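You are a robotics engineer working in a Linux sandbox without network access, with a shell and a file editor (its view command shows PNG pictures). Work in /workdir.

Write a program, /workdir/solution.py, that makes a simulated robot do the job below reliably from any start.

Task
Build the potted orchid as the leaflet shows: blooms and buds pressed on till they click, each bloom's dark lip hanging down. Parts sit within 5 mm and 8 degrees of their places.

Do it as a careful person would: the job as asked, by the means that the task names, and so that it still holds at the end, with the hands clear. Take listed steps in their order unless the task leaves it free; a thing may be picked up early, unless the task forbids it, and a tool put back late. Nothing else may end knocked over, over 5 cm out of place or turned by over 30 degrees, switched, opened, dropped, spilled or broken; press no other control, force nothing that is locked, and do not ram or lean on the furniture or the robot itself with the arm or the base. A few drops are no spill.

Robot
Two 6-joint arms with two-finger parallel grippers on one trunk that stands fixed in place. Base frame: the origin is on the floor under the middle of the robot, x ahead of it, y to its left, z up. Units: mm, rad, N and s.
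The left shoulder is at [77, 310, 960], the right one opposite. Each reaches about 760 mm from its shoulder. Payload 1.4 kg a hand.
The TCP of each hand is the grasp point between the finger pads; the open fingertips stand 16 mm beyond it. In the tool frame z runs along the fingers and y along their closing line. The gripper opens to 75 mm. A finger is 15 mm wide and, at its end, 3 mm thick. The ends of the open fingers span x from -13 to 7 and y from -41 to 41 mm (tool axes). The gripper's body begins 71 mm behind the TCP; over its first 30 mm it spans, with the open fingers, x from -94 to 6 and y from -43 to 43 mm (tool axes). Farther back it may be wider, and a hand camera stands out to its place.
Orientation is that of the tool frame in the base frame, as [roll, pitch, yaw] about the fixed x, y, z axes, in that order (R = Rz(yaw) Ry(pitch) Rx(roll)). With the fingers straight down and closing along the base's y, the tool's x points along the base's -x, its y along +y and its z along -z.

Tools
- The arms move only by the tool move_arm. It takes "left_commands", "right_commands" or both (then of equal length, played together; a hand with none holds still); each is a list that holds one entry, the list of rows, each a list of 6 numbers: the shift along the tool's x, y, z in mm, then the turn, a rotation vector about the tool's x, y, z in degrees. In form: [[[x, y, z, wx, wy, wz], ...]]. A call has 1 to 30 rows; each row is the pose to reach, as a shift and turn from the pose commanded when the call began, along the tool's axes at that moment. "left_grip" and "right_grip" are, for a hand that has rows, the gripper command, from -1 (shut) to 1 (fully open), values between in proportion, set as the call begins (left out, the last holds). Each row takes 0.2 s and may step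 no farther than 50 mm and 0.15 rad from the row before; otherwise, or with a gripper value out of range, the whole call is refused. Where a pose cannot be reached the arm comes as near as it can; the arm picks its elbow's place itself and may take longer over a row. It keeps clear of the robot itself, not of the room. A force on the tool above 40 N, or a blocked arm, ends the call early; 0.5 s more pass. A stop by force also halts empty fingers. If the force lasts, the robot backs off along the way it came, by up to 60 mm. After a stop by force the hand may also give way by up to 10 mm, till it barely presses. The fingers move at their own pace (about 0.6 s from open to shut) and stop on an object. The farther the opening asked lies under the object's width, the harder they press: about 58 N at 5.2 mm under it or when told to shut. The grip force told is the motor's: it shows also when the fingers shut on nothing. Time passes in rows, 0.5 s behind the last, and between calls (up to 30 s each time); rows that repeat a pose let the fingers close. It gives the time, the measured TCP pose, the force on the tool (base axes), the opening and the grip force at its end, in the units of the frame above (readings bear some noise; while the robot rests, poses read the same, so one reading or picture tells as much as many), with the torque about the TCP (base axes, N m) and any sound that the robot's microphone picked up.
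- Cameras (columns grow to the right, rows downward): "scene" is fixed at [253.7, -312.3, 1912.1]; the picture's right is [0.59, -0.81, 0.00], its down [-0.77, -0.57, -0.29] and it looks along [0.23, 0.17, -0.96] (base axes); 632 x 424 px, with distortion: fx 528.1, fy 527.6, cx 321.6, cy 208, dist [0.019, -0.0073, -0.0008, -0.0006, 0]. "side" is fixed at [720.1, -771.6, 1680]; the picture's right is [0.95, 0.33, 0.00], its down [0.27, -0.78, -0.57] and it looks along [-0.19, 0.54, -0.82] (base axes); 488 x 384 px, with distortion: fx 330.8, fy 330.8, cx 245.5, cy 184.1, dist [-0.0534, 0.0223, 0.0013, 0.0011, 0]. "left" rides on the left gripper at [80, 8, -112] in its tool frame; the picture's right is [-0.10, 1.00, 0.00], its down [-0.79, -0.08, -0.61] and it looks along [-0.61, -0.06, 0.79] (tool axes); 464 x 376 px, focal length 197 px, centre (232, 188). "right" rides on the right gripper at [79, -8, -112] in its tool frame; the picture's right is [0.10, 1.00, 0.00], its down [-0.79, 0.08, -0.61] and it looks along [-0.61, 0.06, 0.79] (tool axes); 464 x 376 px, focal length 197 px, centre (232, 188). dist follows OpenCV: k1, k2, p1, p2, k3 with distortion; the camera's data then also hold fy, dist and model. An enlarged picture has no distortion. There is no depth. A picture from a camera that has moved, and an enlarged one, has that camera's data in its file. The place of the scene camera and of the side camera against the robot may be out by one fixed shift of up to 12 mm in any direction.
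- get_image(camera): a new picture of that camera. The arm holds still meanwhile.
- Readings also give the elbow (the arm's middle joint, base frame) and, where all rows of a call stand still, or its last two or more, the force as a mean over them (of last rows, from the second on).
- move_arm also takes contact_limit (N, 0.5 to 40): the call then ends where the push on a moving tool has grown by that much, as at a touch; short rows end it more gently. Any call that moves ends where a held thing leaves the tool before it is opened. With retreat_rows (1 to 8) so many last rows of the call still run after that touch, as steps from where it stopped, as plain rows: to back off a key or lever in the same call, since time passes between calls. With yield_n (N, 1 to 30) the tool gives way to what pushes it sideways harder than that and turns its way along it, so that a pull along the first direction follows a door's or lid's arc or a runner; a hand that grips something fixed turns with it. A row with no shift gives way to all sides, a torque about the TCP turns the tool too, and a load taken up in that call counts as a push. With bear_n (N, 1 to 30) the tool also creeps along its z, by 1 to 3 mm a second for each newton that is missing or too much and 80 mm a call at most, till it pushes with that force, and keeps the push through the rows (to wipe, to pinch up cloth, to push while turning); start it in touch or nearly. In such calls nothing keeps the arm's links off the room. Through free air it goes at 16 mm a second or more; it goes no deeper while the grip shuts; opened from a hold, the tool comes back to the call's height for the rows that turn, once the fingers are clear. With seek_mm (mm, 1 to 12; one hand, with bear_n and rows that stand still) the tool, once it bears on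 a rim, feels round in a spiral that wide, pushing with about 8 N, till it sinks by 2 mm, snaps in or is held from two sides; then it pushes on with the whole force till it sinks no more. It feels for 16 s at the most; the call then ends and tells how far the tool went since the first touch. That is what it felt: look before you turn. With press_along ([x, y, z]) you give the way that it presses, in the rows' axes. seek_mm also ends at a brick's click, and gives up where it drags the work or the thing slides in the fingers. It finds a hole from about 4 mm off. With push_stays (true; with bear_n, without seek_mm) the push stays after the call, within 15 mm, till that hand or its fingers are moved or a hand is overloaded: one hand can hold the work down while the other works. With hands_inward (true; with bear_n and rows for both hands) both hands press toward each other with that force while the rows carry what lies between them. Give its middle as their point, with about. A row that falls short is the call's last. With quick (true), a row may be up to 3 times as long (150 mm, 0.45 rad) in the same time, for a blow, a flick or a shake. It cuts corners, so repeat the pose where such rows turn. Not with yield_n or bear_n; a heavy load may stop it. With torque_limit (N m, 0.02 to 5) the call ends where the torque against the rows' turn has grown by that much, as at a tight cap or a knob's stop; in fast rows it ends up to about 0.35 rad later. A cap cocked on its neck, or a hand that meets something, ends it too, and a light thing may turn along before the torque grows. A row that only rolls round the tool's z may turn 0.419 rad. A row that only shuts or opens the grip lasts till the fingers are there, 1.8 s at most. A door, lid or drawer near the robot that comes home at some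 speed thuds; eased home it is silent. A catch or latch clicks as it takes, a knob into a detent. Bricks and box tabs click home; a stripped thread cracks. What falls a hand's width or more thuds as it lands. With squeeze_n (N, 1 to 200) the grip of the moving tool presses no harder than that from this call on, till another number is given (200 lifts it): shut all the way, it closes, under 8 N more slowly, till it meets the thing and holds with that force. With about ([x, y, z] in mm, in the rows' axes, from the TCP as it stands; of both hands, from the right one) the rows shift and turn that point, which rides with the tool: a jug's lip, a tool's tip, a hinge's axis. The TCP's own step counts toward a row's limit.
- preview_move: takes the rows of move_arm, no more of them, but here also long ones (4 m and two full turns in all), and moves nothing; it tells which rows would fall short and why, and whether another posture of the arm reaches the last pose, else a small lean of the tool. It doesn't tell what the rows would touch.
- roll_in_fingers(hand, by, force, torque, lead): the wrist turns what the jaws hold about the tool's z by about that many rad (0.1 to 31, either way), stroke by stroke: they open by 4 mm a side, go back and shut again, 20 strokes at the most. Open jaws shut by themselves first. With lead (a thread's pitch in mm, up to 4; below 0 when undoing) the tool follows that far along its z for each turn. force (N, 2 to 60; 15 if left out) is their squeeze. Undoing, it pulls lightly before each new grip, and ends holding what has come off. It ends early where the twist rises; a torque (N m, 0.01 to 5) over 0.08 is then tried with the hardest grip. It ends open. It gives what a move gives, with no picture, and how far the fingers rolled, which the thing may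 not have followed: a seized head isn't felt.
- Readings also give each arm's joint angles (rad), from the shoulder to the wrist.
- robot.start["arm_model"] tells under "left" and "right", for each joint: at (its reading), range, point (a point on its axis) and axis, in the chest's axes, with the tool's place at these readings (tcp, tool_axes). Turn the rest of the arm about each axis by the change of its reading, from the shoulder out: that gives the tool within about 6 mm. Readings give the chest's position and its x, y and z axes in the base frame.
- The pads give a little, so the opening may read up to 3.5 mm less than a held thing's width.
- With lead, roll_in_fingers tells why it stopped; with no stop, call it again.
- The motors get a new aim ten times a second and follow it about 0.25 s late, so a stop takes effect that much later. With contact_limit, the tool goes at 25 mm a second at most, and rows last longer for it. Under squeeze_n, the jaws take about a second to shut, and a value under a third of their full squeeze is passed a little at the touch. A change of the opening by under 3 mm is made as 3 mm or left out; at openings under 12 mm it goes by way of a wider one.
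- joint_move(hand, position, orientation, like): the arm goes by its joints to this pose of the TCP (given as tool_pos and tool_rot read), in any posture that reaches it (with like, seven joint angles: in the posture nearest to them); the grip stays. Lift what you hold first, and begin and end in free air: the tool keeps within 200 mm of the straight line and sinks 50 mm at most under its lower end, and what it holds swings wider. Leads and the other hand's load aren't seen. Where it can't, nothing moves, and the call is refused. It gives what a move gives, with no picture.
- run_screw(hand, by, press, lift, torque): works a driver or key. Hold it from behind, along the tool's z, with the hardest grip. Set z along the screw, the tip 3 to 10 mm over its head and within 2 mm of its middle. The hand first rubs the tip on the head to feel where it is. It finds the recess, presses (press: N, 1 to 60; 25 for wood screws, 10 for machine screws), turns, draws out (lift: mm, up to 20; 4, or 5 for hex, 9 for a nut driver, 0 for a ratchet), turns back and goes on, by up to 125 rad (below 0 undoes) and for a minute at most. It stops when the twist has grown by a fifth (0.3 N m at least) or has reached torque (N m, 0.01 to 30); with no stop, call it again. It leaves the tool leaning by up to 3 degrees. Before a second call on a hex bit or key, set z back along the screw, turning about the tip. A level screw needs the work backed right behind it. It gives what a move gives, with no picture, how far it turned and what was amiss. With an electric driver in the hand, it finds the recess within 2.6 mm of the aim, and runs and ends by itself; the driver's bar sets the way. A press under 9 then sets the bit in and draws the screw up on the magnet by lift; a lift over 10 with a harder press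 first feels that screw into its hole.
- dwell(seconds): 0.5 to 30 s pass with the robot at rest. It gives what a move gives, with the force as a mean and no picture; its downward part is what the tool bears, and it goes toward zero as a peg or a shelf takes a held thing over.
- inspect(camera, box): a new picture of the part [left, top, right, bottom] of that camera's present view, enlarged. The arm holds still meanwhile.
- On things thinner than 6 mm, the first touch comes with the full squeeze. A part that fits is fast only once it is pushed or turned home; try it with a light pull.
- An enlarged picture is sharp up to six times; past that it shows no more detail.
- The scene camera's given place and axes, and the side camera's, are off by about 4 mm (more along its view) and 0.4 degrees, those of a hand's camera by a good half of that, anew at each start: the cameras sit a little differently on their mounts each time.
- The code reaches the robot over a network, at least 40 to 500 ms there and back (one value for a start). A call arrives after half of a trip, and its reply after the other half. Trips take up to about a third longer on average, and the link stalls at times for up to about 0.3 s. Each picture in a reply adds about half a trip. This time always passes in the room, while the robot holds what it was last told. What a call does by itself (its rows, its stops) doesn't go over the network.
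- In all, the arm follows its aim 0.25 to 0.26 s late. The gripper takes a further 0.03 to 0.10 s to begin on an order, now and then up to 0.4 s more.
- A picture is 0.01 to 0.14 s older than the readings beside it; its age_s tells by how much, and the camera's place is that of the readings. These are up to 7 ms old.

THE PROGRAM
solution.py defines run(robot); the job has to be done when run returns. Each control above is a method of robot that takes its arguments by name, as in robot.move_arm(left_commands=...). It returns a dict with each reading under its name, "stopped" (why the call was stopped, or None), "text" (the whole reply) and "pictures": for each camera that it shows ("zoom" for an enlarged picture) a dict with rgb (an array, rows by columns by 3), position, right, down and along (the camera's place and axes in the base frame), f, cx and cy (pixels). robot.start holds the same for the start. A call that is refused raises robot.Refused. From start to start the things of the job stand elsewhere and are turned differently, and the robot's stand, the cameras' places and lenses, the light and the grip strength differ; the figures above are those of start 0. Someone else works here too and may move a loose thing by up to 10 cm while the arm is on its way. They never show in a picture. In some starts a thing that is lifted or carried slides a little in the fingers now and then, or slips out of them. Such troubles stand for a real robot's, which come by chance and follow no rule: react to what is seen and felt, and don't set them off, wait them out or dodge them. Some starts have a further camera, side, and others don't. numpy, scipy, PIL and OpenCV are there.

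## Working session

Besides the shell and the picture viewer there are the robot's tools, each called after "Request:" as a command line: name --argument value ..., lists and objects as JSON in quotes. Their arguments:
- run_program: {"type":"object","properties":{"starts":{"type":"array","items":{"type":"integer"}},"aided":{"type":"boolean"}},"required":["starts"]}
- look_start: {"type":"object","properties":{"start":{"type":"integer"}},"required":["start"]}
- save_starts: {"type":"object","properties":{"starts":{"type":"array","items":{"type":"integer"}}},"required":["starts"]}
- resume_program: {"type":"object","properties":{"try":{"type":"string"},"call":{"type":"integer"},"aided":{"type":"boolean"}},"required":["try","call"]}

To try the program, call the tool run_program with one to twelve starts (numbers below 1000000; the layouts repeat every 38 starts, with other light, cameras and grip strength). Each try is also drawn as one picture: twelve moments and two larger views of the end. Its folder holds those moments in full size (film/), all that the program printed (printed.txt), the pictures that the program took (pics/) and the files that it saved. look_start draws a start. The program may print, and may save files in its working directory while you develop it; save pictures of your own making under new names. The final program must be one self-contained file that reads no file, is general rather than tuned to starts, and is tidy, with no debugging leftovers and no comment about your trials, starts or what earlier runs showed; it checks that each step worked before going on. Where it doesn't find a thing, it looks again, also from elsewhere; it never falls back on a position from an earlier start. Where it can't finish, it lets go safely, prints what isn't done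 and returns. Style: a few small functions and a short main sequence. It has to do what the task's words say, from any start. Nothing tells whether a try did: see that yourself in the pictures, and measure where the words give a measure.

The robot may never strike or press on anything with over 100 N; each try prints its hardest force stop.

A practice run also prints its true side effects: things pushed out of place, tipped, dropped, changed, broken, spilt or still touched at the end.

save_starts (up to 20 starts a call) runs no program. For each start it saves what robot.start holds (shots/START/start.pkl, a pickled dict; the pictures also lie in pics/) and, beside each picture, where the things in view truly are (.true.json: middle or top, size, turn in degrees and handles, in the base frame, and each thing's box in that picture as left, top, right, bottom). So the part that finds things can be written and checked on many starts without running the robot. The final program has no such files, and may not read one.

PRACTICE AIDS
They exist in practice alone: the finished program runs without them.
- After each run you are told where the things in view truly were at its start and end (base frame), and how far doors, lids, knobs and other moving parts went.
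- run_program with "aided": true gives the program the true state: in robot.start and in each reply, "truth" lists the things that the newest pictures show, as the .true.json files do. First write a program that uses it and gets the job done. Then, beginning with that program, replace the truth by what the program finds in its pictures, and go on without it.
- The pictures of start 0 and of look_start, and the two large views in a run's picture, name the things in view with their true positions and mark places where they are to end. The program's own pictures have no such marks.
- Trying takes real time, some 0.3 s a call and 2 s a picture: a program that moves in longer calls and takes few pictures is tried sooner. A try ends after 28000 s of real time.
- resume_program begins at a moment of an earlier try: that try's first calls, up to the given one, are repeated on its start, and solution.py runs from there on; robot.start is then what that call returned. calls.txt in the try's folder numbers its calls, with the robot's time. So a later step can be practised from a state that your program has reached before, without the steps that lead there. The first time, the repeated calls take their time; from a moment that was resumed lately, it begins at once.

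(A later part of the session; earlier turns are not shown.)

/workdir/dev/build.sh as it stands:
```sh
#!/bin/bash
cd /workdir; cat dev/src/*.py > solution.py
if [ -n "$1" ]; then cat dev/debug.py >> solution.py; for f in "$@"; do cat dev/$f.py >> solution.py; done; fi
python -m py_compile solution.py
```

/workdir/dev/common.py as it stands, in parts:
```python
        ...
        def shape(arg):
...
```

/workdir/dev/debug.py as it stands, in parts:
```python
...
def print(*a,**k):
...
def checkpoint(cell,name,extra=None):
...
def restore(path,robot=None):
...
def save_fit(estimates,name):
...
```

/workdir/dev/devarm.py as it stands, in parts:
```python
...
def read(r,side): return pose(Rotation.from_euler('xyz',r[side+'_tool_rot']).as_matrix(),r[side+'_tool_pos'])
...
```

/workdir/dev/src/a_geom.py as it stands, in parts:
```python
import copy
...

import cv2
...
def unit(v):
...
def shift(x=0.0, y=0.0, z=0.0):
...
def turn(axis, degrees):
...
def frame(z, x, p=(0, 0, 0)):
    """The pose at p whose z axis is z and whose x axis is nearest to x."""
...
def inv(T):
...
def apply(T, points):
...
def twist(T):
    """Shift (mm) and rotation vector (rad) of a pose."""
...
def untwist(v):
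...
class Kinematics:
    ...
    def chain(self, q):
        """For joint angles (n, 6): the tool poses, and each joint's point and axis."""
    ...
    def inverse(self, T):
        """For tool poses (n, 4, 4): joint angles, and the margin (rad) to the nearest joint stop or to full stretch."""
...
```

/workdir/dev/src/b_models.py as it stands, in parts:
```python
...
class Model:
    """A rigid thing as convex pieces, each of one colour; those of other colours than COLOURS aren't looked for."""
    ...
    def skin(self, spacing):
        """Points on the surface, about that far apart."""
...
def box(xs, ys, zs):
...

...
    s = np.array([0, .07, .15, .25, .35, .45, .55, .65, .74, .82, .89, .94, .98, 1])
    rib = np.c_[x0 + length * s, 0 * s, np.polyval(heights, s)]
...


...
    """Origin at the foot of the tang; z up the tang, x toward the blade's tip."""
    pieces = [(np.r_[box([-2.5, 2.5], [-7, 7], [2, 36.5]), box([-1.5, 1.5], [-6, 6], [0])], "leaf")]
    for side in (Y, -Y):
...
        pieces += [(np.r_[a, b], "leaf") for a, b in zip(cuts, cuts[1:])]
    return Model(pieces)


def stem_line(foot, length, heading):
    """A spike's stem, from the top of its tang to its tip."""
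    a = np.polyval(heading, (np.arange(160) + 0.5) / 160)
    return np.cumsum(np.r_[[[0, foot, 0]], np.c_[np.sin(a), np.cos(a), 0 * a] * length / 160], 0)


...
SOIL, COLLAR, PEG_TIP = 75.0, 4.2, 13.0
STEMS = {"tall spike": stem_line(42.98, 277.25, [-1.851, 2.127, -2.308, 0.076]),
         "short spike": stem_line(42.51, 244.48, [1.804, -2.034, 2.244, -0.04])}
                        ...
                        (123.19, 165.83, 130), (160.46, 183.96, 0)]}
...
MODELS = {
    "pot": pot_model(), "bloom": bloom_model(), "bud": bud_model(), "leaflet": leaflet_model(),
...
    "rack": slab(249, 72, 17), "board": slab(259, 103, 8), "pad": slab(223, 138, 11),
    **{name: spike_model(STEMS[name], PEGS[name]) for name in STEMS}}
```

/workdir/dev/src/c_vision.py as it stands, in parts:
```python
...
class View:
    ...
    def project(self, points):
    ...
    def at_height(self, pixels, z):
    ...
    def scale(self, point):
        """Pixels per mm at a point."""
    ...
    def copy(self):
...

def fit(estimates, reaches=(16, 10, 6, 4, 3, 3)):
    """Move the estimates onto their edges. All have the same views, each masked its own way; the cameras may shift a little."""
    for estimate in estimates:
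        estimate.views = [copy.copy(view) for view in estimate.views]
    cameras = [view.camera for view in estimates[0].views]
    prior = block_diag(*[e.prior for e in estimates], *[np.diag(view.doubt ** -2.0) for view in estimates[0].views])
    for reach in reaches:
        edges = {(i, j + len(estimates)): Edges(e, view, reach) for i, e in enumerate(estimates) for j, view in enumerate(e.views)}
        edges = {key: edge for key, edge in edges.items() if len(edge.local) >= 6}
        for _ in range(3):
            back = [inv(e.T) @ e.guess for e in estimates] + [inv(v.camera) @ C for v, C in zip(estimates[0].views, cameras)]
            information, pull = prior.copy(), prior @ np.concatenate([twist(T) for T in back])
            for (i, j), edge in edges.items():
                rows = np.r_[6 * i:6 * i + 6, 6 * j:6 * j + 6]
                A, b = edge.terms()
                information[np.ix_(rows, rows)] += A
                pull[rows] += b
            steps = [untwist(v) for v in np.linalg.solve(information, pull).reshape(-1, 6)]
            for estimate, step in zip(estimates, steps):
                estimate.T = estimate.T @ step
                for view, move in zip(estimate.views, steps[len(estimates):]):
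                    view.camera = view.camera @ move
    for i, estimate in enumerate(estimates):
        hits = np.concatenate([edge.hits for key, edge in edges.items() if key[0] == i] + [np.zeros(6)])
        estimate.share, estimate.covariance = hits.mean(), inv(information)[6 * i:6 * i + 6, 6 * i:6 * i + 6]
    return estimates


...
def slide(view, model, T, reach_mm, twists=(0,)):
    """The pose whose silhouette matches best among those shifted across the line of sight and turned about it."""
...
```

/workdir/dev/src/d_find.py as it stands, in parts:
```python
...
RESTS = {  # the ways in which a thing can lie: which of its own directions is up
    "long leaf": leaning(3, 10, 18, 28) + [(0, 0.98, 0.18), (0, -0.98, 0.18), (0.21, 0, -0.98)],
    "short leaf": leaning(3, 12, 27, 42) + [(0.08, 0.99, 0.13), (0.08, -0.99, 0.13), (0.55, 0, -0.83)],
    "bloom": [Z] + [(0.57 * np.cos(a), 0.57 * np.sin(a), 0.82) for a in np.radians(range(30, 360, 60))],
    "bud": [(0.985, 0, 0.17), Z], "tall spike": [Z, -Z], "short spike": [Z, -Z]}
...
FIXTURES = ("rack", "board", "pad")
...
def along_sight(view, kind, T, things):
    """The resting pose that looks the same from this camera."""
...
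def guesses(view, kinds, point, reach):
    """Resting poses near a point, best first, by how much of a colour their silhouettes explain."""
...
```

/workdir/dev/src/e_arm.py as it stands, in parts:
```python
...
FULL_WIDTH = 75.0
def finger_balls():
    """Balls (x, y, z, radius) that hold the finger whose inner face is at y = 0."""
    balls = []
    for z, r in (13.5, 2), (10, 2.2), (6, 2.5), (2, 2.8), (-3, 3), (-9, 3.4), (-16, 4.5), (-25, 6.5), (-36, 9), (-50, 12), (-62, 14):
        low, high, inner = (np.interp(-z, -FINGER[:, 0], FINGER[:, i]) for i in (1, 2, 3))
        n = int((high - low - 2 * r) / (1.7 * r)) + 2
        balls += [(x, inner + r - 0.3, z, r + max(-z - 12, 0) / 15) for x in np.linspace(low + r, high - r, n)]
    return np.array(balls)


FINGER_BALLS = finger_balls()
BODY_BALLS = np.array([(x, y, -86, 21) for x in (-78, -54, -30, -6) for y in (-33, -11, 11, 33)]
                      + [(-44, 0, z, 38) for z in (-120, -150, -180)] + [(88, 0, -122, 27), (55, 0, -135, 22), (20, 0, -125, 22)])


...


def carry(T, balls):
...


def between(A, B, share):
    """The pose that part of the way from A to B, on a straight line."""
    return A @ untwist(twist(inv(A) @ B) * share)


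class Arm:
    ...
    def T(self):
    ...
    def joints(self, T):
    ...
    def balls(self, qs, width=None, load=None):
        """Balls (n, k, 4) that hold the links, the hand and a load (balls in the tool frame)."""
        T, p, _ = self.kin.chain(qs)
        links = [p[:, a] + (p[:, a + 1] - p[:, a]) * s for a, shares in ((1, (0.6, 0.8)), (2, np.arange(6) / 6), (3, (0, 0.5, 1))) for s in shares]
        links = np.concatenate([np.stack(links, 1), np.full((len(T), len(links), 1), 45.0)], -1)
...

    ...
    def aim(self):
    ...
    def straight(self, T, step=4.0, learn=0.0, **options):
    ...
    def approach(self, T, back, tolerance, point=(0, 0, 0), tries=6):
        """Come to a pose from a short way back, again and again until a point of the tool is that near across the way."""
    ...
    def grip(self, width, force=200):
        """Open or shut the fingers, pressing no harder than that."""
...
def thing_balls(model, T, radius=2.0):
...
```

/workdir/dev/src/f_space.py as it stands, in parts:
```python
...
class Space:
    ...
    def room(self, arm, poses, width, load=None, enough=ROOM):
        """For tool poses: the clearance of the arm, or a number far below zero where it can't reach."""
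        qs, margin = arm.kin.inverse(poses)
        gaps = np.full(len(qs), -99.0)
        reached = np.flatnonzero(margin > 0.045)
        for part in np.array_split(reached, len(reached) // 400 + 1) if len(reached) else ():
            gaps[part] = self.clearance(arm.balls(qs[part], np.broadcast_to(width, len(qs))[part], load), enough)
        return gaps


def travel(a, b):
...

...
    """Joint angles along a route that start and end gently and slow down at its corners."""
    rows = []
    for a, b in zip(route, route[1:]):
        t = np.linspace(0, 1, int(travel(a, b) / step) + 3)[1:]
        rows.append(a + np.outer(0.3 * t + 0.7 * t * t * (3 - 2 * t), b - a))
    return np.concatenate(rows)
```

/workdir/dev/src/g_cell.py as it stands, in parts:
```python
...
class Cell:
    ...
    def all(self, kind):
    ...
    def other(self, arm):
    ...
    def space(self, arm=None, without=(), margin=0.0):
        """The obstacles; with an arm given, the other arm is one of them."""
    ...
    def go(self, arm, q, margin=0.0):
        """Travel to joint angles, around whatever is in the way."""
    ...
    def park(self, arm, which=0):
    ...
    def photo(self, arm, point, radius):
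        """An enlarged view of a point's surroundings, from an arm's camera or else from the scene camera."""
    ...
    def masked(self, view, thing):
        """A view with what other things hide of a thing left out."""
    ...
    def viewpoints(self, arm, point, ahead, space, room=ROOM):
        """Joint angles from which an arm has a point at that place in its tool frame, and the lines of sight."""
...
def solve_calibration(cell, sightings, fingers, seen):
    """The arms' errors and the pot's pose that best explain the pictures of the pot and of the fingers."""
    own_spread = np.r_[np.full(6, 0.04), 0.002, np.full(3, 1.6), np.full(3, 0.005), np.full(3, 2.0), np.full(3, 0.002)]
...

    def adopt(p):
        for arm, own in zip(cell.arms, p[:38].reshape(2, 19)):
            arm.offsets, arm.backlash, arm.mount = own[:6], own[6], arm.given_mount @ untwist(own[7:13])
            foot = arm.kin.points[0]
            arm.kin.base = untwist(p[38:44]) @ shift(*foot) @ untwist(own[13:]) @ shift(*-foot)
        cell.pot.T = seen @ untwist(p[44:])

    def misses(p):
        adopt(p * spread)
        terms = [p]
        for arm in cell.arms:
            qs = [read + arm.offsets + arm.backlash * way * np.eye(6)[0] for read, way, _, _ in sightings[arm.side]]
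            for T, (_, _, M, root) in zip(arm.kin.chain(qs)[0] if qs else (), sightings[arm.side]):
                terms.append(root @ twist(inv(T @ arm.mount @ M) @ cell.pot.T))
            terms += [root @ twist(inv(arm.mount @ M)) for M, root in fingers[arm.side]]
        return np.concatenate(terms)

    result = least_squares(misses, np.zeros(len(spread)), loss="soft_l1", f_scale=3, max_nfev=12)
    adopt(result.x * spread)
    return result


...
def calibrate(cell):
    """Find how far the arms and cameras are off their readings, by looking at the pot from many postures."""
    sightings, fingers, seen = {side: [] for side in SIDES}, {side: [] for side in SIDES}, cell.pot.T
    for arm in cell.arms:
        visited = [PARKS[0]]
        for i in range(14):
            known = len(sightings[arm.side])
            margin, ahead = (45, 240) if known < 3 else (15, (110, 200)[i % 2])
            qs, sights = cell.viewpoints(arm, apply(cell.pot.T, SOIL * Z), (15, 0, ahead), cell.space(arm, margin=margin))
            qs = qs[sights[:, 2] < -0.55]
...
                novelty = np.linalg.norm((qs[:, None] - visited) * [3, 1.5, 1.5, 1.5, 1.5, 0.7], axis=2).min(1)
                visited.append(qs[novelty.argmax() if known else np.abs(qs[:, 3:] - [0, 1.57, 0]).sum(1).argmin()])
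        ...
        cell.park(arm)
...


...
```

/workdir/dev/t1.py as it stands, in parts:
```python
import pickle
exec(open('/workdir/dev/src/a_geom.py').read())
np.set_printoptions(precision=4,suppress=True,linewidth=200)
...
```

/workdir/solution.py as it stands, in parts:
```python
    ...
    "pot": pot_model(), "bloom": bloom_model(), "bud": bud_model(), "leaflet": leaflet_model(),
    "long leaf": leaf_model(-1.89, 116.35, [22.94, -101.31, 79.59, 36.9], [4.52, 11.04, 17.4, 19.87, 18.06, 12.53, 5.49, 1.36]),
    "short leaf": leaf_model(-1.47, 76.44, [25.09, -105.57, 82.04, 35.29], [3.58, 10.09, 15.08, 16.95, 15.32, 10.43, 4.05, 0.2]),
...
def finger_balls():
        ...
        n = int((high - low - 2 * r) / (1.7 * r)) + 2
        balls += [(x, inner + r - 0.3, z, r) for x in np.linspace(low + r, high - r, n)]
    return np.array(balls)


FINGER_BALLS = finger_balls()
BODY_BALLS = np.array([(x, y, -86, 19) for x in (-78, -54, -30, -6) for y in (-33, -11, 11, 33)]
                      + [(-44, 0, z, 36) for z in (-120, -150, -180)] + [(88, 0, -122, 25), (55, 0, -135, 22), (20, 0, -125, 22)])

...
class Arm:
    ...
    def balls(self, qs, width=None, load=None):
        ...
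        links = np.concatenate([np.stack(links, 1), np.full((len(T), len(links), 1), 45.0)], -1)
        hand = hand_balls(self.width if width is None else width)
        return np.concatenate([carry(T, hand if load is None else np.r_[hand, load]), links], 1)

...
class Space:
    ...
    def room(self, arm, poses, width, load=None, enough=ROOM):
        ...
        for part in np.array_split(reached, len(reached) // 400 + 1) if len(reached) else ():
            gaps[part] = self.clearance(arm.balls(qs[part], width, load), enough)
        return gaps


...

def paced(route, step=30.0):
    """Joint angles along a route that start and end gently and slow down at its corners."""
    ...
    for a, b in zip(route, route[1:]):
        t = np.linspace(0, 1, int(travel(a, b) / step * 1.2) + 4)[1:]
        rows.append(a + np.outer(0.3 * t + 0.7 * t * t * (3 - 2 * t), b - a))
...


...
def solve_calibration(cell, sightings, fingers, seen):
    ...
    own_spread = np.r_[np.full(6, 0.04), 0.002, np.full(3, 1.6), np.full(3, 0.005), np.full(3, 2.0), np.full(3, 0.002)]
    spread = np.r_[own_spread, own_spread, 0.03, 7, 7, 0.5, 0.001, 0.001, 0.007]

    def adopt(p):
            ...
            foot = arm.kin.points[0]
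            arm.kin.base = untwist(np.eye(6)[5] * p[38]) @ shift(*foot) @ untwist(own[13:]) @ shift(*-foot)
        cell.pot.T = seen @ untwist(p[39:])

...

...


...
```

```bash
cd /workdir && for d in runs/016_*; do echo $d; cat $d/log.txt; done
```

```text
runs/016_start0
{}
CHECKPOINT stock call 12 t 6 cpu 10
[0.79 0.85 0.92 0.94 0.91 0.93 0.89 0.86 0.95 0.92 0.97 0.85 0.9  0.9  0.94 0.93 0.93 0.85 0.95 0.94 0.61 0.85]
pot [633.35 -43.45 740.  ] [640.15 -39.48 739.93] 113.61246562260348 rms 0.5537492515702992 trunk -1.9111470860570494 11
[-1.16  0.29 -0.04  2.07  1.7  -1.62] -0.14389624073291396 [ 2.76  1.08 -5.84 -0.04 -0.18  0.02] [ 4.01 20.15 14.18 14.4  15.24 13.2 ] [ 1.95  0.69  1.89 -1.98  4.1  -0.42]
[ 1.23  0.11 -0.37 -1.85 -0.94 -0.26] -0.14331256227979075 [ 1.19 -1.45 -1.62  0.04  0.12 -0.03] [ 7.76 19.51 13.49 17.72 12.42 14.23] [-1.33 -0.79  1.72 -3.58 -2.34 -0.87]
CHECKPOINT calibrated call 76 t 127 cpu 26
runs/016_start2
{}
CHECKPOINT stock call 13 t 9 cpu 10
[0.89 0.81 0.88 0.93 0.96 0.96 0.92 0.95 0.84 0.9  0.97 0.87 0.89 0.89 0.94 0.92 0.95 0.95 0.95 0.89 0.69 0.83]
pot [486.92  -3.24 740.  ] [480.67  -1.67 739.95] 174.35327640313238 rms 0.7240869000018938 trunk 2.2241731870637356 12
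[ 1.77  0.08 -0.18 -2.16 -0.27  0.58] -0.07518450064711532 [-1.77  0.39  2.21 -0.09 -0.08  0.  ] [ 6.23 17.06 17.81 13.44 12.01 13.53] [ 1.52  5.33 -7.1   2.41  2.74  2.92]
[-3.14  0.6   0.26  3.21 -1.66 -0.24] -0.09112549244475206 [-0.78  1.02 -2.54  0.08  0.2   0.02] [ 4.7  16.69 14.22 15.71 12.65 12.5 ] [ 0.55  7.66 -4.55  1.88 -0.98  0.83]
CHECKPOINT calibrated call 80 t 129 cpu 24
runs/016_start5
{}
CHECKPOINT stock call 13 t 9 cpu 10
[0.75 0.71 0.77 0.85 0.87 0.93 0.92 0.87 0.86 0.91 0.97 0.84 0.81 0.88 0.85 0.95 0.93 0.88 0.95 0.9  0.84 0.98]
pot [472.79  43.55 740.  ] [474.2   33.47 739.82] 20.643692454986112 rms 0.6507385394447476 trunk 1.2755107219016497 12
[ 0.56 -0.43  1.12 -3.71 -1.93  0.44] -0.09402019165230283 [ 1.18  1.62 -2.55  0.01 -0.02  0.04] [ 7.08 14.06 17.89 16.7   9.59 12.17] [-1.55  1.88 -3.36  1.87 -5.05  0.28]
[-1.2   0.06  0.23  1.01  1.65  2.31] -0.1493811916733597 [ 1.04  0.26 -1.32 -0.14 -0.23  0.1 ] [ 7.37 17.31 13.85 17.09 11.21 12.69] [-0.82  4.42 -1.25 -3.22 -1.23 -2.37]
CHECKPOINT calibrated call 79 t 121 cpu 25
runs/016_start7
{}
CHECKPOINT stock call 25 t 48 cpu 11
[0.8  0.81 0.8  0.9  0.88 0.84 0.93 0.91 0.91 0.92 0.97 0.88 0.85 0.86 0.86 0.93 0.95 0.91 0.95 0.9  0.84 0.89]
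pot [577.58 -58.06 740.  ] [563.54 -56.25 740.06] 89.10334281170798 rms 0.656259271570153 trunk -1.0977699828823788 12
[-0.74 -0.07  0.51  3.15  0.88  4.62] -0.164567175024249 [-2.74  1.82  2.02 -0.11 -0.38 -0.13] [ 8.3  18.73 14.15 11.72 16.92 13.91] [-2.11  3.25  1.41 -5.2   1.99 -1.99]
[ 0.1   0.29 -0.49  2.26 -1.39 -1.24] -0.07021403363418278 [-0.8  -1.11 -3.49 -0.12 -0.07 -0.21] [ 8.02 18.17 15.18 14.28 13.92 14.67] [-1.9   4.65 -2.41 -1.33 -0.58 -4.09]
CHECKPOINT calibrated call 90 t 149 cpu 27
```

```bash
cd /workdir && python - <<'EOF'
p='dev/src/g_cell.py'; s=open(p).read()
s=s.replace("spread = np.r_[own_spread, own_spread, 0.03, 7, 7, 0.5, 0.001, 0.001, 0.007]","spread = np.r_[own_spread, own_spread, 10, 10, 4, 0.003, 0.003, 0.03, 1, 1, 0.3, 0.001, 0.001, 0.005]")
s=s.replace("untwist(np.eye(6)[5] * p[38]) @","untwist(p[38:44]) @").replace("seen @ untwist(p[39:])","seen @ untwist(p[44:])")
s=s.replace("""            qs = qs[sights[:, 2] < -0.55]
            if known < 9 and len(qs):""","""            qs = qs[sights[:, 2] < -0.55]
            if known < 8 and len(qs):""")
open(p,'w').write(s)
p='dev/src/e_arm.py'; s=open(p).read()
s=s.replace("balls += [(x, inner + r - 0.3, z, r) for x","balls += [(x, inner + r - 0.3, z, r + max(-z - 12, 0) / 15) for x")
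s=s.replace("(x, y, -86, 19)","(x, y, -86, 21)").replace("(-44, 0, z, 36)","(-44, 0, z, 38)").replace("(88, 0, -122, 25)","(88, 0, -122, 27)")
a=s.index("def hand_balls"); b=s.index("def between")
s=s[:a]+'''def hand_balls(widths):
    """For each opening, balls that hold the hand."""
    finger = FINGER_BALLS + np.multiply.outer(np.atleast_1d(widths), [[0, 0.5, 0, 0]])
    return np.concatenate([finger, finger * [1, -1, 1, 1], np.broadcast_to(BODY_BALLS, (len(finger), *BODY_BALLS.shape))], 1)


def carry(T, balls):
    """Balls moved by poses (n, 4, 4)."""
    points = apply(T, balls[..., :3])
    return np.concatenate([points, np.broadcast_to(balls[..., 3:], (*points.shape[:2], 1))], -1)


'''+s[b:]
s=s.replace('''        hand = hand_balls(self.width if width is None else width)
        return np.concatenate([carry(T, hand if load is None else np.r_[hand, load]), links], 1)''','''        hand = carry(T, hand_balls(self.width if width is None else width))
        return np.concatenate([hand, links] + ([] if load is None else [carry(T, load)]), 1)''')
open(p,'w').write(s)
p='dev/src/f_space.py'; s=open(p).read()
s=s.replace("arm.balls(qs[part], width, load), enough)","arm.balls(qs[part], np.broadcast_to(width, len(qs))[part], load), enough)")
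s=s.replace("def paced(route, step=30.0):","def paced(route, step=42.0):").replace("int(travel(a, b) / step * 1.2) + 4","int(travel(a, b) / step) + 3")
open(p,'w').write(s)
EOF
cat > dev/src/h_plan.py <<'EOF'


# ---------------------------------------------------------------- choosing grasps

BACK_OFF = 40.0  # mm from which the fingers come straight to a grasp
LIFT = 35.0


def grip_sites(kind):
    """Where the fingers can hold a thing: middle, closing direction, width, and how much less it is liked."""
    if kind == "bloom":
        return [((0, 0, 13.5), (np.cos(a), np.sin(a), 0), 45, 0) for a in np.radians(range(0, 180, 10))]
    if kind == "bud":
        return [((0, 0, 16.5), Y, 15.4, 0.5), ((0, 0, 6), Y, 10, 0)]
    if "leaf" in kind:
        rib, normal, half = BLADES[kind]
        return ([((0, 0, 33), Y, 14, 0), ((0, 0, 31), X, 5, 0.5)] + [(rib[i], Y, 2 * half[i], 1) for i in (5, 6, 7)]
                + [(rib[i] + Y * side * (half[i] - 8), normal[i], 2.5, 1.5) for i in (3, 5, 7) for side in (1, -1)])
    stem, sites = STEMS[kind], [((0, 39, 0), X, 10, 0.5)]
    for i in range(8, 130, 6):
        across = np.cross(unit(stem[i + 1] - stem[i - 1]), Z)
        sites += [(stem[i], across * np.cos(a) + Z * np.sin(a), 6, abs(i - 45) / 60 + abs(a)) for a in np.radians([0, 20, -20, 40, -40])]
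    return sites


class Grasps:
    """Tool poses in a thing's frame that hold it, with the fingers' width, their opening before, and a cost."""

    def __init__(self, kind):
        rows = [(frame(y, X if abs(y[0]) < 0.9 else Z, c) @ turn(Z, a) @ turn(X, flip) @ shift(-1.5, 0, -depth), w, cost + (depth > 8) * 0.3)
                for c, y, w, cost in grip_sites(kind) for a in range(0, 360, 10) for flip in (90, -90) for depth in (11.5, 7)]
        self.T, self.width, self.cost = (np.array(v) for v in zip(*rows))
        self.opening = np.minimum(self.width + 16, FULL_WIDTH)
        tree, keep = cKDTree(MODELS[kind].skin(1.2)), np.arange(len(rows))
        for back, widths, least in (0, self.width + 1, -0.6), (0, self.opening, 2.5), (12, self.opening, 2.5), (25, self.opening, 2.5):
            balls = carry(self.T[keep] @ shift(z=-back), hand_balls(widths[keep]))
            keep = keep[(tree.query(balls[..., :3], distance_upper_bound=45)[0] - balls[..., 3]).min(1) > least]
        self.T, self.width, self.opening, self.cost = self.T[keep], self.width[keep], self.opening[keep], self.cost[keep]


grasps_of = functools.lru_cache(None)(Grasps)


def awkwardness(arm, space, poses, openings, away):
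    """For tool poses from which the hand must be able to back off and to move by a vector: a cost, infinite where it can't."""
    cost, left = np.zeros(len(poses)), np.arange(len(poses))
    for move, back, least in (0 * away, 0, 0.3), (0 * away, BACK_OFF, 5), (away, 0, 2), (0 * away, 18, 1.5), (away / 2, 0, 1):
        room = space.room(arm, shift(*move) @ poses[left] @ shift(z=-back), openings[left], enough=least + 4)
        cost[left] += np.where(room > least, (least + 4 - room) / 8, np.inf)
        left = left[room > least]
    margin = arm.kin.inverse(poses[left])[1] if len(left) else 0
    cost[left] += 4 * np.maximum(0.3 - margin, 0)
    return cost


def grasp_costs(arm, space, kind, T, away, which):
    grasps, cost = grasps_of(kind), np.full(len(which), np.inf)
    if which.any():
        cost[which] = awkwardness(arm, space, T @ grasps.T[which], grasps.opening[which], away)
    return cost
EOF
python - <<'EOF'
p='/workdir/dev/src/b_models.py'; s=open(p).read()
a=s.index("def leaf_model"); b=s.index("def stem_line")
s=s[:a]+'''def blade(x0, length, heights, widths):
    """Points along a leaf's midrib, the normals there, and the half widths."""
    s = np.array([0, .07, .15, .25, .35, .45, .55, .65, .74, .82, .89, .94, .98, 1])
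    rib = np.c_[x0 + length * s, 0 * s, np.polyval(heights, s)]
    return rib, np.cross(unit(np.gradient(rib, s, axis=0)), Y), PchipInterpolator([0, .15, .35, .55, .74, .89, .98, 1], widths)(s)


def leaf_model(rib, normal, half):
    """Origin at the foot of the tang; z up the tang, x toward the blade's tip."""
    pieces = [(np.r_[box([-2.5, 2.5], [-7, 7], [2, 36.5]), box([-1.5, 1.5], [-6, 6], [0])], "leaf")]
    for side in (Y, -Y):
        edge = rib + np.outer(half, side)
        cuts = np.stack([rib + normal, rib - normal, edge + 0.8 * normal, edge], 1)
        pieces += [(np.r_[a, b], "leaf") for a, b in zip(cuts, cuts[1:])]
    return Model(pieces)


'''+s[b:]
a=s.index('    "long leaf": leaf_model('); b=s.index('    "rack": slab')
s=s[:a]+'    **{name: leaf_model(*BLADES[name]) for name in BLADES},\n'+s[b:]
s=s.replace("MODELS = {",'''BLADES = {"long leaf": blade(-1.89, 116.35, [22.94, -101.31, 79.59, 36.9], [4.52, 11.04, 17.4, 19.87, 18.06, 12.53, 5.49, 1.36]),
          "short leaf": blade(-1.47, 76.44, [25.09, -105.57, 82.04, 35.29], [3.58, 10.09, 15.08, 16.95, 15.32, 10.43, 4.05, 0.2])}
MODELS = {''')
open(p,'w').write(s)
p='/workdir/dev/src/a_geom.py'; s=open(p).read()
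s=s.replace("import copy\n","import copy\nimport functools\n")
open(p,'w').write(s)
EOF
cat > dev/t5.py <<'EOF'
exec(open('/workdir/dev/common.py').read())
for k in RESTS:
    t0=time.time(); g=grasps_of(k); print(k,len(g.T),round(time.time()-t0,1),dict(zip(*[v.tolist() for v in np.unique(g.width.round(),return_counts=True)])),len(MODELS[k].skin(5)),len(MODELS[k].skin(MODELS[k].spacing)))
print(hand_balls(10).shape)
EOF
python -W ignore dev/t5.py
```

```text
long leaf 837 1.1 {2.0: 294, 5.0: 63, 14.0: 93, 38.0: 138, 39.0: 120, 40.0: 129} 281 1358
short leaf 771 1.1 {2.0: 180, 5.0: 66, 14.0: 95, 33.0: 286, 34.0: 144} 203 908
bloom 2592 1.5 {45: 2592} 123 1600
bud 198 0.1 {10.0: 54, 15.0: 144} 59 700
tall spike 2696 6.8 {6: 2585, 10: 111} 602 2099
short spike 2798 7.2 {6: 2686, 10: 112} 529 1835
(1, 130, 4)
```

```bash
cd /workdir && cat > dev/src/i_hand.py <<'EOF'


# ---------------------------------------------------------------- looking closely, picking up and lining up

STAND_OFF = 70.0


def coarse(view, factor):
    small = copy.copy(view)
    size = (view.shape[1] // factor, view.shape[0] // factor)
    whole = np.s_[:size[1] * factor, :size[0] * factor]
    small.rgb = cv2.resize(view.rgb[whole], size, interpolation=cv2.INTER_AREA)
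    small.depth = cv2.resize(view.depth[whole], size, interpolation=cv2.INTER_NEAREST)
    small.f, small.centre, small.shape = view.f / factor, (view.centre + 0.5) / factor - 0.5, size[::-1]
    small.maps, small.blur = {}, 0.5
    return small


def refine(estimates):
    """Fit from coarse to fine."""
    sharp = [e.views for e in estimates]
    for e in estimates:
        e.views = [coarse(view, max(int(round(view.scale(apply(e.T, e.model.middle)) / 1.6)), 1)) for view in e.views]
    fit(estimates, (10, 7, 4))
    moved = [view.camera for view in estimates[0].views]
    for e, views in zip(estimates, sharp):
        e.views = views
    return fit(estimates, (8, 5, 4, 3), moved)


def locate(cell, thing, views):
    """Set a loose thing's pose from close views; tell whether they show it."""
    view, middle = cell.masked(views[-1], thing), thing.middle
    T = slide(view, thing.model, thing.T, 25)
    T = shift(*view.at_height(view.project(apply(T, thing.model.middle)), middle[2]) - apply(T, thing.model.middle)) @ T
    options = refine([cell.estimate(thing, views, 6, 6, T)])
    if options[0].share < 0.8 and "spike" not in thing.kind:
        for _, kind, T in guesses(view, [thing.kind], middle, 30)[:4]:
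            options += refine([cell.estimate(thing, views, 8, 12, along_sight(view, kind, T, cell.things))])
    best = max(options, key=lambda e: e.share)
    if best.share > 0.5:
        thing.T = best.T
    return best.share > 0.5


def examine(cell, arm, thing, P):
    """Look at a thing from aside and then from short of the tool pose P."""
    point, space = apply(P, 9 * Z), cell.space(arm)
    radius = min(thing.model.radius + 18, 85)
    focus = point if "spike" in thing.kind else thing.middle
    qs, sights = cell.viewpoints(arm, focus, (15, 0, 100), space)
    last = P @ shift(-8, 0, -STAND_OFF)
    if space.room(arm, last[None], arm.width)[0] > 10:
        end, sight = arm.joints(last), unit(focus - (last @ arm.mount)[:3, 3])
    else:
        k = (travel(qs, arm.joints(P)) + 1000 * (sights[:, 2] > -0.6)).argmin()
        end, sight = qs[k], sights[k]
    cost = 0.3 * travel(qs, arm.q) + travel(qs, end) + 3000 * np.maximum(sights @ sight - 0.83, 0) + 2000 * np.maximum(sights[:, 2] + 0.6, 0)
    views = []
    for q in qs[cost.argmin()], end:
        cell.go(arm, q)
        views.append(cell.photo(arm, focus, radius))
    return locate(cell, thing, views)


def pick(cell, arm, thing, k):
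    """Take a thing by one of its grasps and lift it."""
    grasps = grasps_of(thing.kind)
    P = thing.T @ grasps.T[k]
    arm.grip(grasps.opening[k])
    cell.go(arm, arm.joints(P @ shift(z=-BACK_OFF)))
    arm.approach(P @ shift(z=-20), -12 * P[:3, 2], 1.5, 10 * Z, 3)
    arm.straight(P, 3.5)
    arm.grip(0, GRIP_FORCE)
    arm.held, arm.in_hand = thing, inv(arm.T) @ thing.T
    arm.in_hand = shift(y=-apply(arm.in_hand, apply(grasps.T[k], 9 * Z))[1]) @ arm.in_hand
    arm.straight(shift(z=LIFT) @ arm.aim, 5.0)
    thing.T = arm.T @ arm.in_hand


def visible(eyes, points, balls):
    """The share of the points that each eye sees past the balls."""
    rays = eyes[:, None] - points
    offsets = balls[:, :3] - points[:, None]
    along = np.einsum("epk,pbk->epb", unit(rays), offsets)
    blocked = (along > 6) & (along < np.linalg.norm(rays, axis=2)[..., None]) & (np.sum(offsets ** 2, 2) - along ** 2 < (balls[:, 3] + 1) ** 2)
    return 1 - blocked.any(2).mean(1)


def watch(cell, arm, points, avoid):
    """Bring an arm's camera to where it sees some points well, from another direction than a given one."""
    worker, focus = cell.other(arm), points.mean(0)
    near = [t for t in cell.things if t is not worker.held and t.kind not in FIXTURES and np.linalg.norm(t.middle - focus) < t.model.radius + 80]
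    balls = np.concatenate([worker.balls(worker.q)[0]] + [thing_balls(t.model, t.T, 2.5) for t in near if t.kind != "leaflet"])
    space, options = cell.space(arm), []
    for ahead in (90, 170, 280):
        qs, sights = cell.viewpoints(arm, focus, (15, 0, ahead), space, 22)
        cost = ahead / 250 + 3 * np.abs(sights @ avoid) ** 2 + travel(qs, arm.q) / 1200
        options += list(zip(cost, qs))
    options = sorted(options, key=lambda option: option[0])[:240]
    if options:
        cost, qs = (np.array(v) for v in zip(*options))
        eyes = (arm.kin.chain(qs)[0] @ arm.mount)[:, :3, 3]
        cost += 4 - 4 * np.concatenate([visible(part, points, balls) for part in np.array_split(eyes, len(eyes) // 30 + 1)])
        cell.go(arm, qs[cost.argmin()])
    return bool(options)


def measure(cell, arm, target, point, radius, helper=True):
    """Find where the held thing sits in the hand and where the target is, from pictures that show both."""
    thing = arm.held
    views = [cell.photo(a, point, radius) for a in ([arm, cell.other(arm)] if helper else [arm])]
    thing.T = arm.T @ arm.in_hand
    views[0].doubt = views[0].doubt / 5
    for view in views[1:]:
        view.doubt = view.doubt * 2
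    pair = refine([cell.estimate(thing, views, 3, 4), cell.estimate(target, views, 3, 1)])
    thing.T, target.T, arm.in_hand = pair[0].T, pair[1].T, inv(arm.T) @ pair[0].T
    return pair


GRIP_FORCE = 20
EOF
python - <<'EOF'
p='/workdir/dev/src/c_vision.py'; s=open(p).read()
s=s.replace("def fit(estimates, reaches=(16, 10, 6, 4, 3, 3)):","def fit(estimates, reaches, moved=None):")
s=s.replace('''    for estimate in estimates:
        estimate.views = [copy.copy(view) for view in estimate.views]
    cameras = [view.camera for view in estimates[0].views]
''','''    cameras = [view.camera for view in estimates[0].views]
    for estimate in estimates:
        estimate.views = [copy.copy(view) for view in estimate.views]
        for view, camera in zip(estimate.views, moved or cameras):
            view.camera = camera
''')
open(p,'w').write(s)
EOF
cat > dev/hook.py <<'EOF'
_refine=refine; NF=[0]; TAG=['fit']
def refine(estimates):
    r=_refine(estimates); NF[0]+=1; name='%s%03d'%(TAG[0],NF[0]); save_fit(r,name)
    print('  fit',name,[round(float(e.share),2) for e in r],'moved',[twist(inv(e.guess)@e.T)*[1,1,1,57,57,57] for e in r]); return r
def rel(A,B): return twist(inv(A)@B)*[1,1,1,57.3,57.3,57.3]
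def status(arm,tag=''):
    r=arm.reply; print(tag,'call',arm.robot.n,'t',round(r['t'],1),'miss',arm.T[:3,3]-arm.aim[:3,3],'F',r[arm.side+'_contact_force'],'w',arm.width,r[arm.side+'_grasp_force'])
def snap(cell,arm,point,radius,name):
    v=cell.photo(arm,point,radius); Image.fromarray(np.clip(v.rgb*150,0,255).astype(np.uint8)).save(name+'.jpg',quality=88); return v
def seat(kind,side,depth):
    if kind=='long leaf': return shift(0,34*side,SOIL-depth)@turn(Z,90*side)
    if kind=='short leaf': return shift(28*side,0,SOIL-depth)@turn(Z,90-90*side)
    return frame(-X,-Y,(0,14 if 'tall' in kind else -14,SOIL-depth))
def choose(cell,thing,goals,away,arms=None,extra=None):
    g=grasps_of(thing.kind); best=(np.inf,)
    for arm in arms or cell.arms:
        sp=cell.space(None,[thing]); c0=grasp_costs(arm,sp,thing.kind,thing.T,LIFT*Z,np.ones(len(g.T),bool))+g.cost
        if extra is not None: c0=c0+extra
        for goal in goals:
            c=c0+grasp_costs(arm,sp,thing.kind,goal,away,np.isfinite(c0)); k=c.argmin()
            print('   choose',arm.side,np.isfinite(c0).sum(),np.isfinite(c).sum(),round(c[k],2),g.width[k],g.T[k][:3,3],g.T[k][:3,2])
            if c[k]<best[0]: best=(c[k],arm,k,goal)
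    return best
EOF
cat > dev/x2.py <<'EOF'
def plant(cell,thing,sides,depth):
    pot=cell.pot; goals=lambda:[pot.T@seat(thing.kind,s,depth) for s in sides]; g=grasps_of(thing.kind)
    c,arm,k,goal=choose(cell,thing,goals(),(depth+15)*Z); cell.park(cell.other(arm))
    print('found',examine(cell,arm,thing,thing.T@g.T[k]))
    c,arm,k,goal=choose(cell,thing,goals(),(depth+15)*Z,[arm]); S=inv(pot.T)@goal
    pick(cell,arm,thing,k); status(arm,'picked')
    hover=lambda h:shift(z=depth+h)@pot.T@S@inv(arm.in_hand)
    cell.go(arm,arm.joints(hover(22))); mouth=apply(pot.T@S,[0,0,0])+depth*Z
    pts=mouth+box([-5,5],[-5,5],[3,15]); print('watch',watch(cell,cell.other(arm),pts,unit(mouth-(arm.T@arm.mount)[:3,3])))
    measure(cell,arm,pot,mouth+20*Z,50); foot=lambda:arm.in_hand[:3,3]
    print('miss',arm.approach(hover(6),12*Z,0.8,foot())); measure(cell,arm,pot,mouth+15*Z,45); print('rel',rel(pot.T@S,thing.T))
    print('miss',arm.approach(hover(3),12*Z,0.8,foot())); checkpoint(cell,'hover_'+thing.kind.split()[1])
    for h in (-5,-12,-20,-depth-3):
        arm.straight(hover(h),3); status(arm,h); print('rel',rel(pot.T@S,arm.T@arm.in_hand))
    snap(cell,cell.other(arm),mouth+15*Z,50,'in_'+thing.kind.split()[1])
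    arm.grip(g.opening[k]); thing.T=arm.T@arm.in_hand; arm.held=None; status(arm,'open')
    arm.straight(arm.aim@shift(z=-BACK_OFF),6)
    v=[cell.photo(a,mouth+20*Z,70) for a in cell.arms]; pair=refine([cell.estimate(thing,v,4,3),cell.estimate(pot,v,3,1)])
    thing.T,pot.T=pair[0].T,pair[1].T; print('after',rel(pot.T@S,thing.T)); checkpoint(cell,'done_'+thing.kind.split()[1])
def run(robot):
    cell=restore('/workdir/runs/016_start5/calibrated.pkl',robot)
    plant(cell,max(cell.all('long leaf'),key=lambda t:t.middle[1]),(-1,1),25)
    plant(cell,cell.all('tall spike')[0],(1,),32)
EOF
dev/build.sh hook x2; cat > dev/t6.py <<'EOF'
exec(open('/workdir/dev/common.py').read()); exec(open('/workdir/dev/hook.py').read())
cell=restore('/workdir/runs/016_start5/calibrated.pkl')
for t in cell.all('long leaf')+cell.all('short leaf')+cell.all('tall spike'):
    t0=time.time(); print(t.kind,t.T[:3,3]); choose(cell,t,[cell.pot.T@seat(t.kind,s,25) for s in ((1,-1) if 'leaf' in t.kind else (1,))],40*Z); print(time.time()-t0)
EOF
python -W ignore dev/t6.py
```

```text
long leaf [271.1  113.34 742.96]
   choose left 24 0 inf 14.0 [-1.5 -0.  21.5] [0. 0. 1.]
   choose left 24 0 inf 14.0 [-1.5 -0.  21.5] [0. 0. 1.]
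   choose right 28 5 2.37 39.74 [57.3  -0.   59.16] [ 0.5   0.   -0.87]
   choose right 28 0 inf 14.0 [-1.5 -0.  21.5] [0. 0. 1.]
1.266467571258545
long leaf [272.05 -22.28 740.75]
   choose left 26 0 inf 14.0 [-1.5 -0.  21.5] [0. 0. 1.]
   choose left 26 0 inf 14.0 [-1.5 -0.  21.5] [0. 0. 1.]
   choose right 26 0 inf 14.0 [-1.5 -0.  21.5] [0. 0. 1.]
   choose right 26 7 1.6 38.15953567383919 [53.16 -0.   60.92] [-0.17  0.   -0.98]
0.08558964729309082
short leaf [271.09 -90.85 742.23]
   choose left 26 0 inf 14.0 [-1.5 -0.  21.5] [0. 0. 1.]
   choose left 26 4 2.5 33.9 [42.07 -0.   59.65] [ 0.  0. -1.]
   choose right 31 0 inf 14.0 [-1.5 -0.  21.5] [0. 0. 1.]
   choose right 31 0 inf 14.0 [-1.5 -0.  21.5] [0. 0. 1.]
1.1922006607055664
short leaf [271.39  44.78 742.25]
   choose left 27 0 inf 14.0 [-1.5 -0.  21.5] [0. 0. 1.]
   choose left 27 13 1.66 32.71012390670553 [36.73 -0.   59.18] [-0.34  0.   -0.94]
   choose right 29 0 inf 14.0 [-1.5 -0.  21.5] [0. 0. 1.]
   choose right 29 0 inf 14.0 [-1.5 -0.  21.5] [0. 0. 1.]
0.10334205627441406
tall spike [501.55 162.67 751.8 ]
   choose left 56 1 2.29 6 [-119.68  208.8    11.5 ] [ 0.  0. -1.]
   choose right 0 0 inf 10 [-0.  27.5 -1.5] [0. 1. 0.]
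7.487262487411499
```

Request:
resume_program --try "016_start5" --call 79

```text
start 5: the program ran to its end; ended at 367 s after 72 calls; force stops 0; side effects: none; picture: runs/017_start5/film.png
truly, at the start (base frame, mm): orchid pot middle [470.0, 34.0, 779.0], turned -69.0 degrees; long orchid leaf middle [325.0, -34.0, 770.0], turned 0.0 degrees; long orchid leaf middle [325.0, 102.0, 770.0], turned 0.0 degrees; short orchid leaf middle [305.0, 34.0, 770.0], turned 0.0 degrees; short orchid leaf middle [305.0, -102.0, 770.0], turned 0.0 degrees; tall flower spike middle [470.0, 299.0, 759.0], turned -25.0 degrees; short flower spike middle [516.0, -326.0, 759.0], turned -153.0 degrees; orchid bloom middle [280.0, 205.0, 757.0], turned -88.0 degrees; orchid bloom middle [354.0, 207.0, 757.0], turned -53.0 degrees; orchid bloom middle [278.0, 279.0, 757.0], turned -108.0 degrees; orchid bloom middle [352.0, 281.0, 757.0], turned -38.0 degrees; orchid bloom middle [227.0, 356.0, 749.0], turned -29.0 degrees; orchid bloom middle [350.0, 355.0, 757.0], turned -133.0 degrees; orchid bud middle [317.0, 525.0, 747.0], turned 53.0 degrees; orchid bloom middle [215.0, -231.0, 749.0], turned -155.0 degrees; orchid bloom middle [367.0, -171.0, 757.0], turned -57.0 degrees
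truly, at the end (base frame, mm): orchid pot middle [470.0, 34.0, 779.0], turned -69.0 degrees; long orchid leaf middle [325.0, -35.0, 770.0], turned 0.0 degrees; long orchid leaf middle [438.0, 119.0, 818.0], turned 111.0 degrees; short orchid leaf middle [304.0, 33.0, 770.0], turned 0.0 degrees; short orchid leaf middle [305.0, -103.0, 770.0], turned 0.0 degrees; tall flower spike middle [429.0, 130.0, 898.0], turned -69.0 degrees; short flower spike middle [516.0, -326.0, 759.0], turned -153.0 degrees; orchid bloom middle [280.0, 205.0, 757.0], turned -88.0 degrees; orchid bloom middle [354.0, 207.0, 757.0], turned -53.0 degrees; orchid bloom middle [278.0, 279.0, 757.0], turned -108.0 degrees; orchid bloom middle [352.0, 281.0, 757.0], turned -38.0 degrees; orchid bloom middle [227.0, 356.0, 749.0], turned -29.0 degrees; orchid bloom middle [350.0, 355.0, 757.0], turned -133.0 degrees; orchid bud middle [317.0, 525.0, 747.0], turned 53.0 degrees; orchid bloom middle [215.0, -231.0, 749.0], turned -155.0 degrees; orchid bloom middle [367.0, -171.0, 757.0], turned -57.0 degrees
```

```bash
cd /workdir && d=$(ls -d runs/* | tail -1); echo $d; cat $d/log.txt | cut -c1-250; python dev/mont.py pics/a.png 2 0.8 $d/*.jpg
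```

```text
runs/017_start5
   choose left 24 0 inf 14.0 [-1.5 -0.  21.5] [0. 0. 1.]
   choose left 24 0 inf 14.0 [-1.5 -0.  21.5] [0. 0. 1.]
   choose right 28 0 inf 14.0 [-1.5 -0.  21.5] [0. 0. 1.]
   choose right 28 5 2.37 39.74 [57.3  -0.   59.16] [ 0.5   0.   -0.87]
  fit fit001 [0.92] moved [array([ 0.36, -1.56,  3.13,  0.8 ,  0.09,  0.32])]
found True
   choose right 30 0 inf 14.0 [-1.5 -0.  21.5] [0. 0. 1.]
   choose right 30 7 2.44 39.74 [57.3  -0.   59.16] [ 0.5   0.   -0.87]
picked call 92 t 246.2 miss [-0.99 -2.59 -8.32] F [-1.8, -0.6, -4.5] w 39.2 19.1
watch True
  fit fit002 [0.61, 0.68] moved [array([ 1.43,  0.32, -1.18,  0.81, -1.08,  0.67]), array([ 0.67,  0.24,  0.85, -0.13, -0.15,  0.2 ])]
miss [-0.41 -0.25  0.22]
  fit fit003 [0.69, 0.67] moved [array([-6.97, -0.38, 10.77, -0.67,  8.53, -0.23]), array([-0.07,  0.58,  0.29, -0.04,  0.06,  0.12])]
rel [-7.99 -0.02 41.83 -0.82  8.47 -0.41]
miss [ 0.04  0.44 -1.53]
CHECKPOINT hover_leaf call 105 t 264 cpu 3
-5 call 106 t 278.8 miss [-0.16  0.74  3.21] F [7.1, 2.7, 1.3] w 39.2 19.5
rel [ 0.34 -0.38 23.61 -0.3   0.35 -0.04]
-12 call 107 t 280.2 miss [-0.48  0.53  7.12] F [4.9, 2.0, 1.9] w 39.2 19.4
rel [ 0.24  0.11 20.54 -0.19  0.38 -0.04]
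-20 call 108 t 281.6 miss [-0.99  0.32 10.82] F [3.4, 1.0, 3.5] w 39.2 19.0
rel [ 0.26  0.63 16.21 -0.27  0.35 -0.09]
-28 call 109 t 283.0 miss [-0.89  0.31 16.52] F [0.1, -0.6, 3.7] w 39.2 19.3
rel [ 0.23  0.55 13.91 -0.27  0.35 -0.09]
open call 112 t 284.9 miss [ 2.51  2.97 17.18] F [2.3, 0.3, 2.4] w 56.2 0.0
  fit fit004 [0.5, 0.81] moved [array([-3.48,  2.1 , -9.28, -2.33,  2.08, -0.53]), array([-0.45, -1.21, -0.19, -0.11,  0.23, -0.27])]
after [-0.53 -3.16  5.2  -4.18  1.99 -0.4 ]
CHECKPOINT done_leaf call 115 t 264 cpu 3
   choose left 32 1 2.36 6 [-119.68  208.8    11.5 ] [ 0.  0. -1.]
   choose right 0 0 inf 10 [-0.  27.5 -1.5] [0. 1. 0.]
  fit fit005 [0.85] moved [array([ 0.13,  3.51, -1.03,  1.26,  0.13,  0.73])]
found True
   choose left 92 9 1.37 6 [-25.43 136.52  11.5 ] [ 0.  0. -1.]
picked call 130 t 332.3 miss [-3.53  0.52 -7.6 ] F [-2.6, -0.6, -3.9] w 4.8 21.4
watch True
  fit fit006 [0.82, 0.83] moved [array([ 2.25,  0.02, -2.68,  0.54,  0.01,  0.32]), array([ 0.51,  0.57, -0.25,  0.39, -0.28, -0.25])]
miss [-0.5  -0.53 -0.85]
  fit fit007 [0.78, 0.8] moved [array([-0.07,  0.18, -0.62,  0.04,  0.25,  0.01]), array([ 0.36,  0.49, -0.58,  0.06, -0.15,  0.03])]
rel [ 0.01 37.83 -0.1  -0.21  0.26 -0.1 ]
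miss [-0.65  0.24 -0.12]
CHECKPOINT hover_spike call 141 t 356 cpu 11
-5 call 142 t 357.8 miss [-0.81 -0.09  1.78] F [0.9, -0.6, 3.3] w 4.8 21.4
rel [ 0.42 28.82  0.91 -0.14  0.09  0.28]
-12 call 143 t 359.2 miss [-0.84 -0.62  0.67] F [1.3, 0.1, 3.3] w 4.8 21.4
rel [ 1.97 20.95  0.89 -0.02  0.1   0.72]
-20 call 144 t 360.6 miss [-0.53 -0.88  0.6 ] F [0.7, 0.6, 3.7] w 4.8 21.4
rel [ 2.34 12.89  0.73 -0.02  0.1   0.72]
-35 call 145 t 362.4 miss [-1.32 -0.83  0.53] F [1.2, -1.0, 4.2] w 4.8 22.0
rel [ 2.32 -2.13  1.5  -0.02  0.15  0.83]
open call 148 t 364.3 miss [-1.08 -1.04  0.27] F [-0.5, 0.3, 1.6] w 21.8 0.0
  fit fit008 [0.83, 0.77] moved [array([-1.52, -1.75, -0.05, -0.15, -0.31, -0.04]), array([-0.34, -0.79, -1.78, -0.43, -0.2 ,  0.14])]
after [ 1.6  -2.03  0.09 -0.08 -0.3   0.77]
CHECKPOINT done_spike call 151 t 367 cpu 11
```

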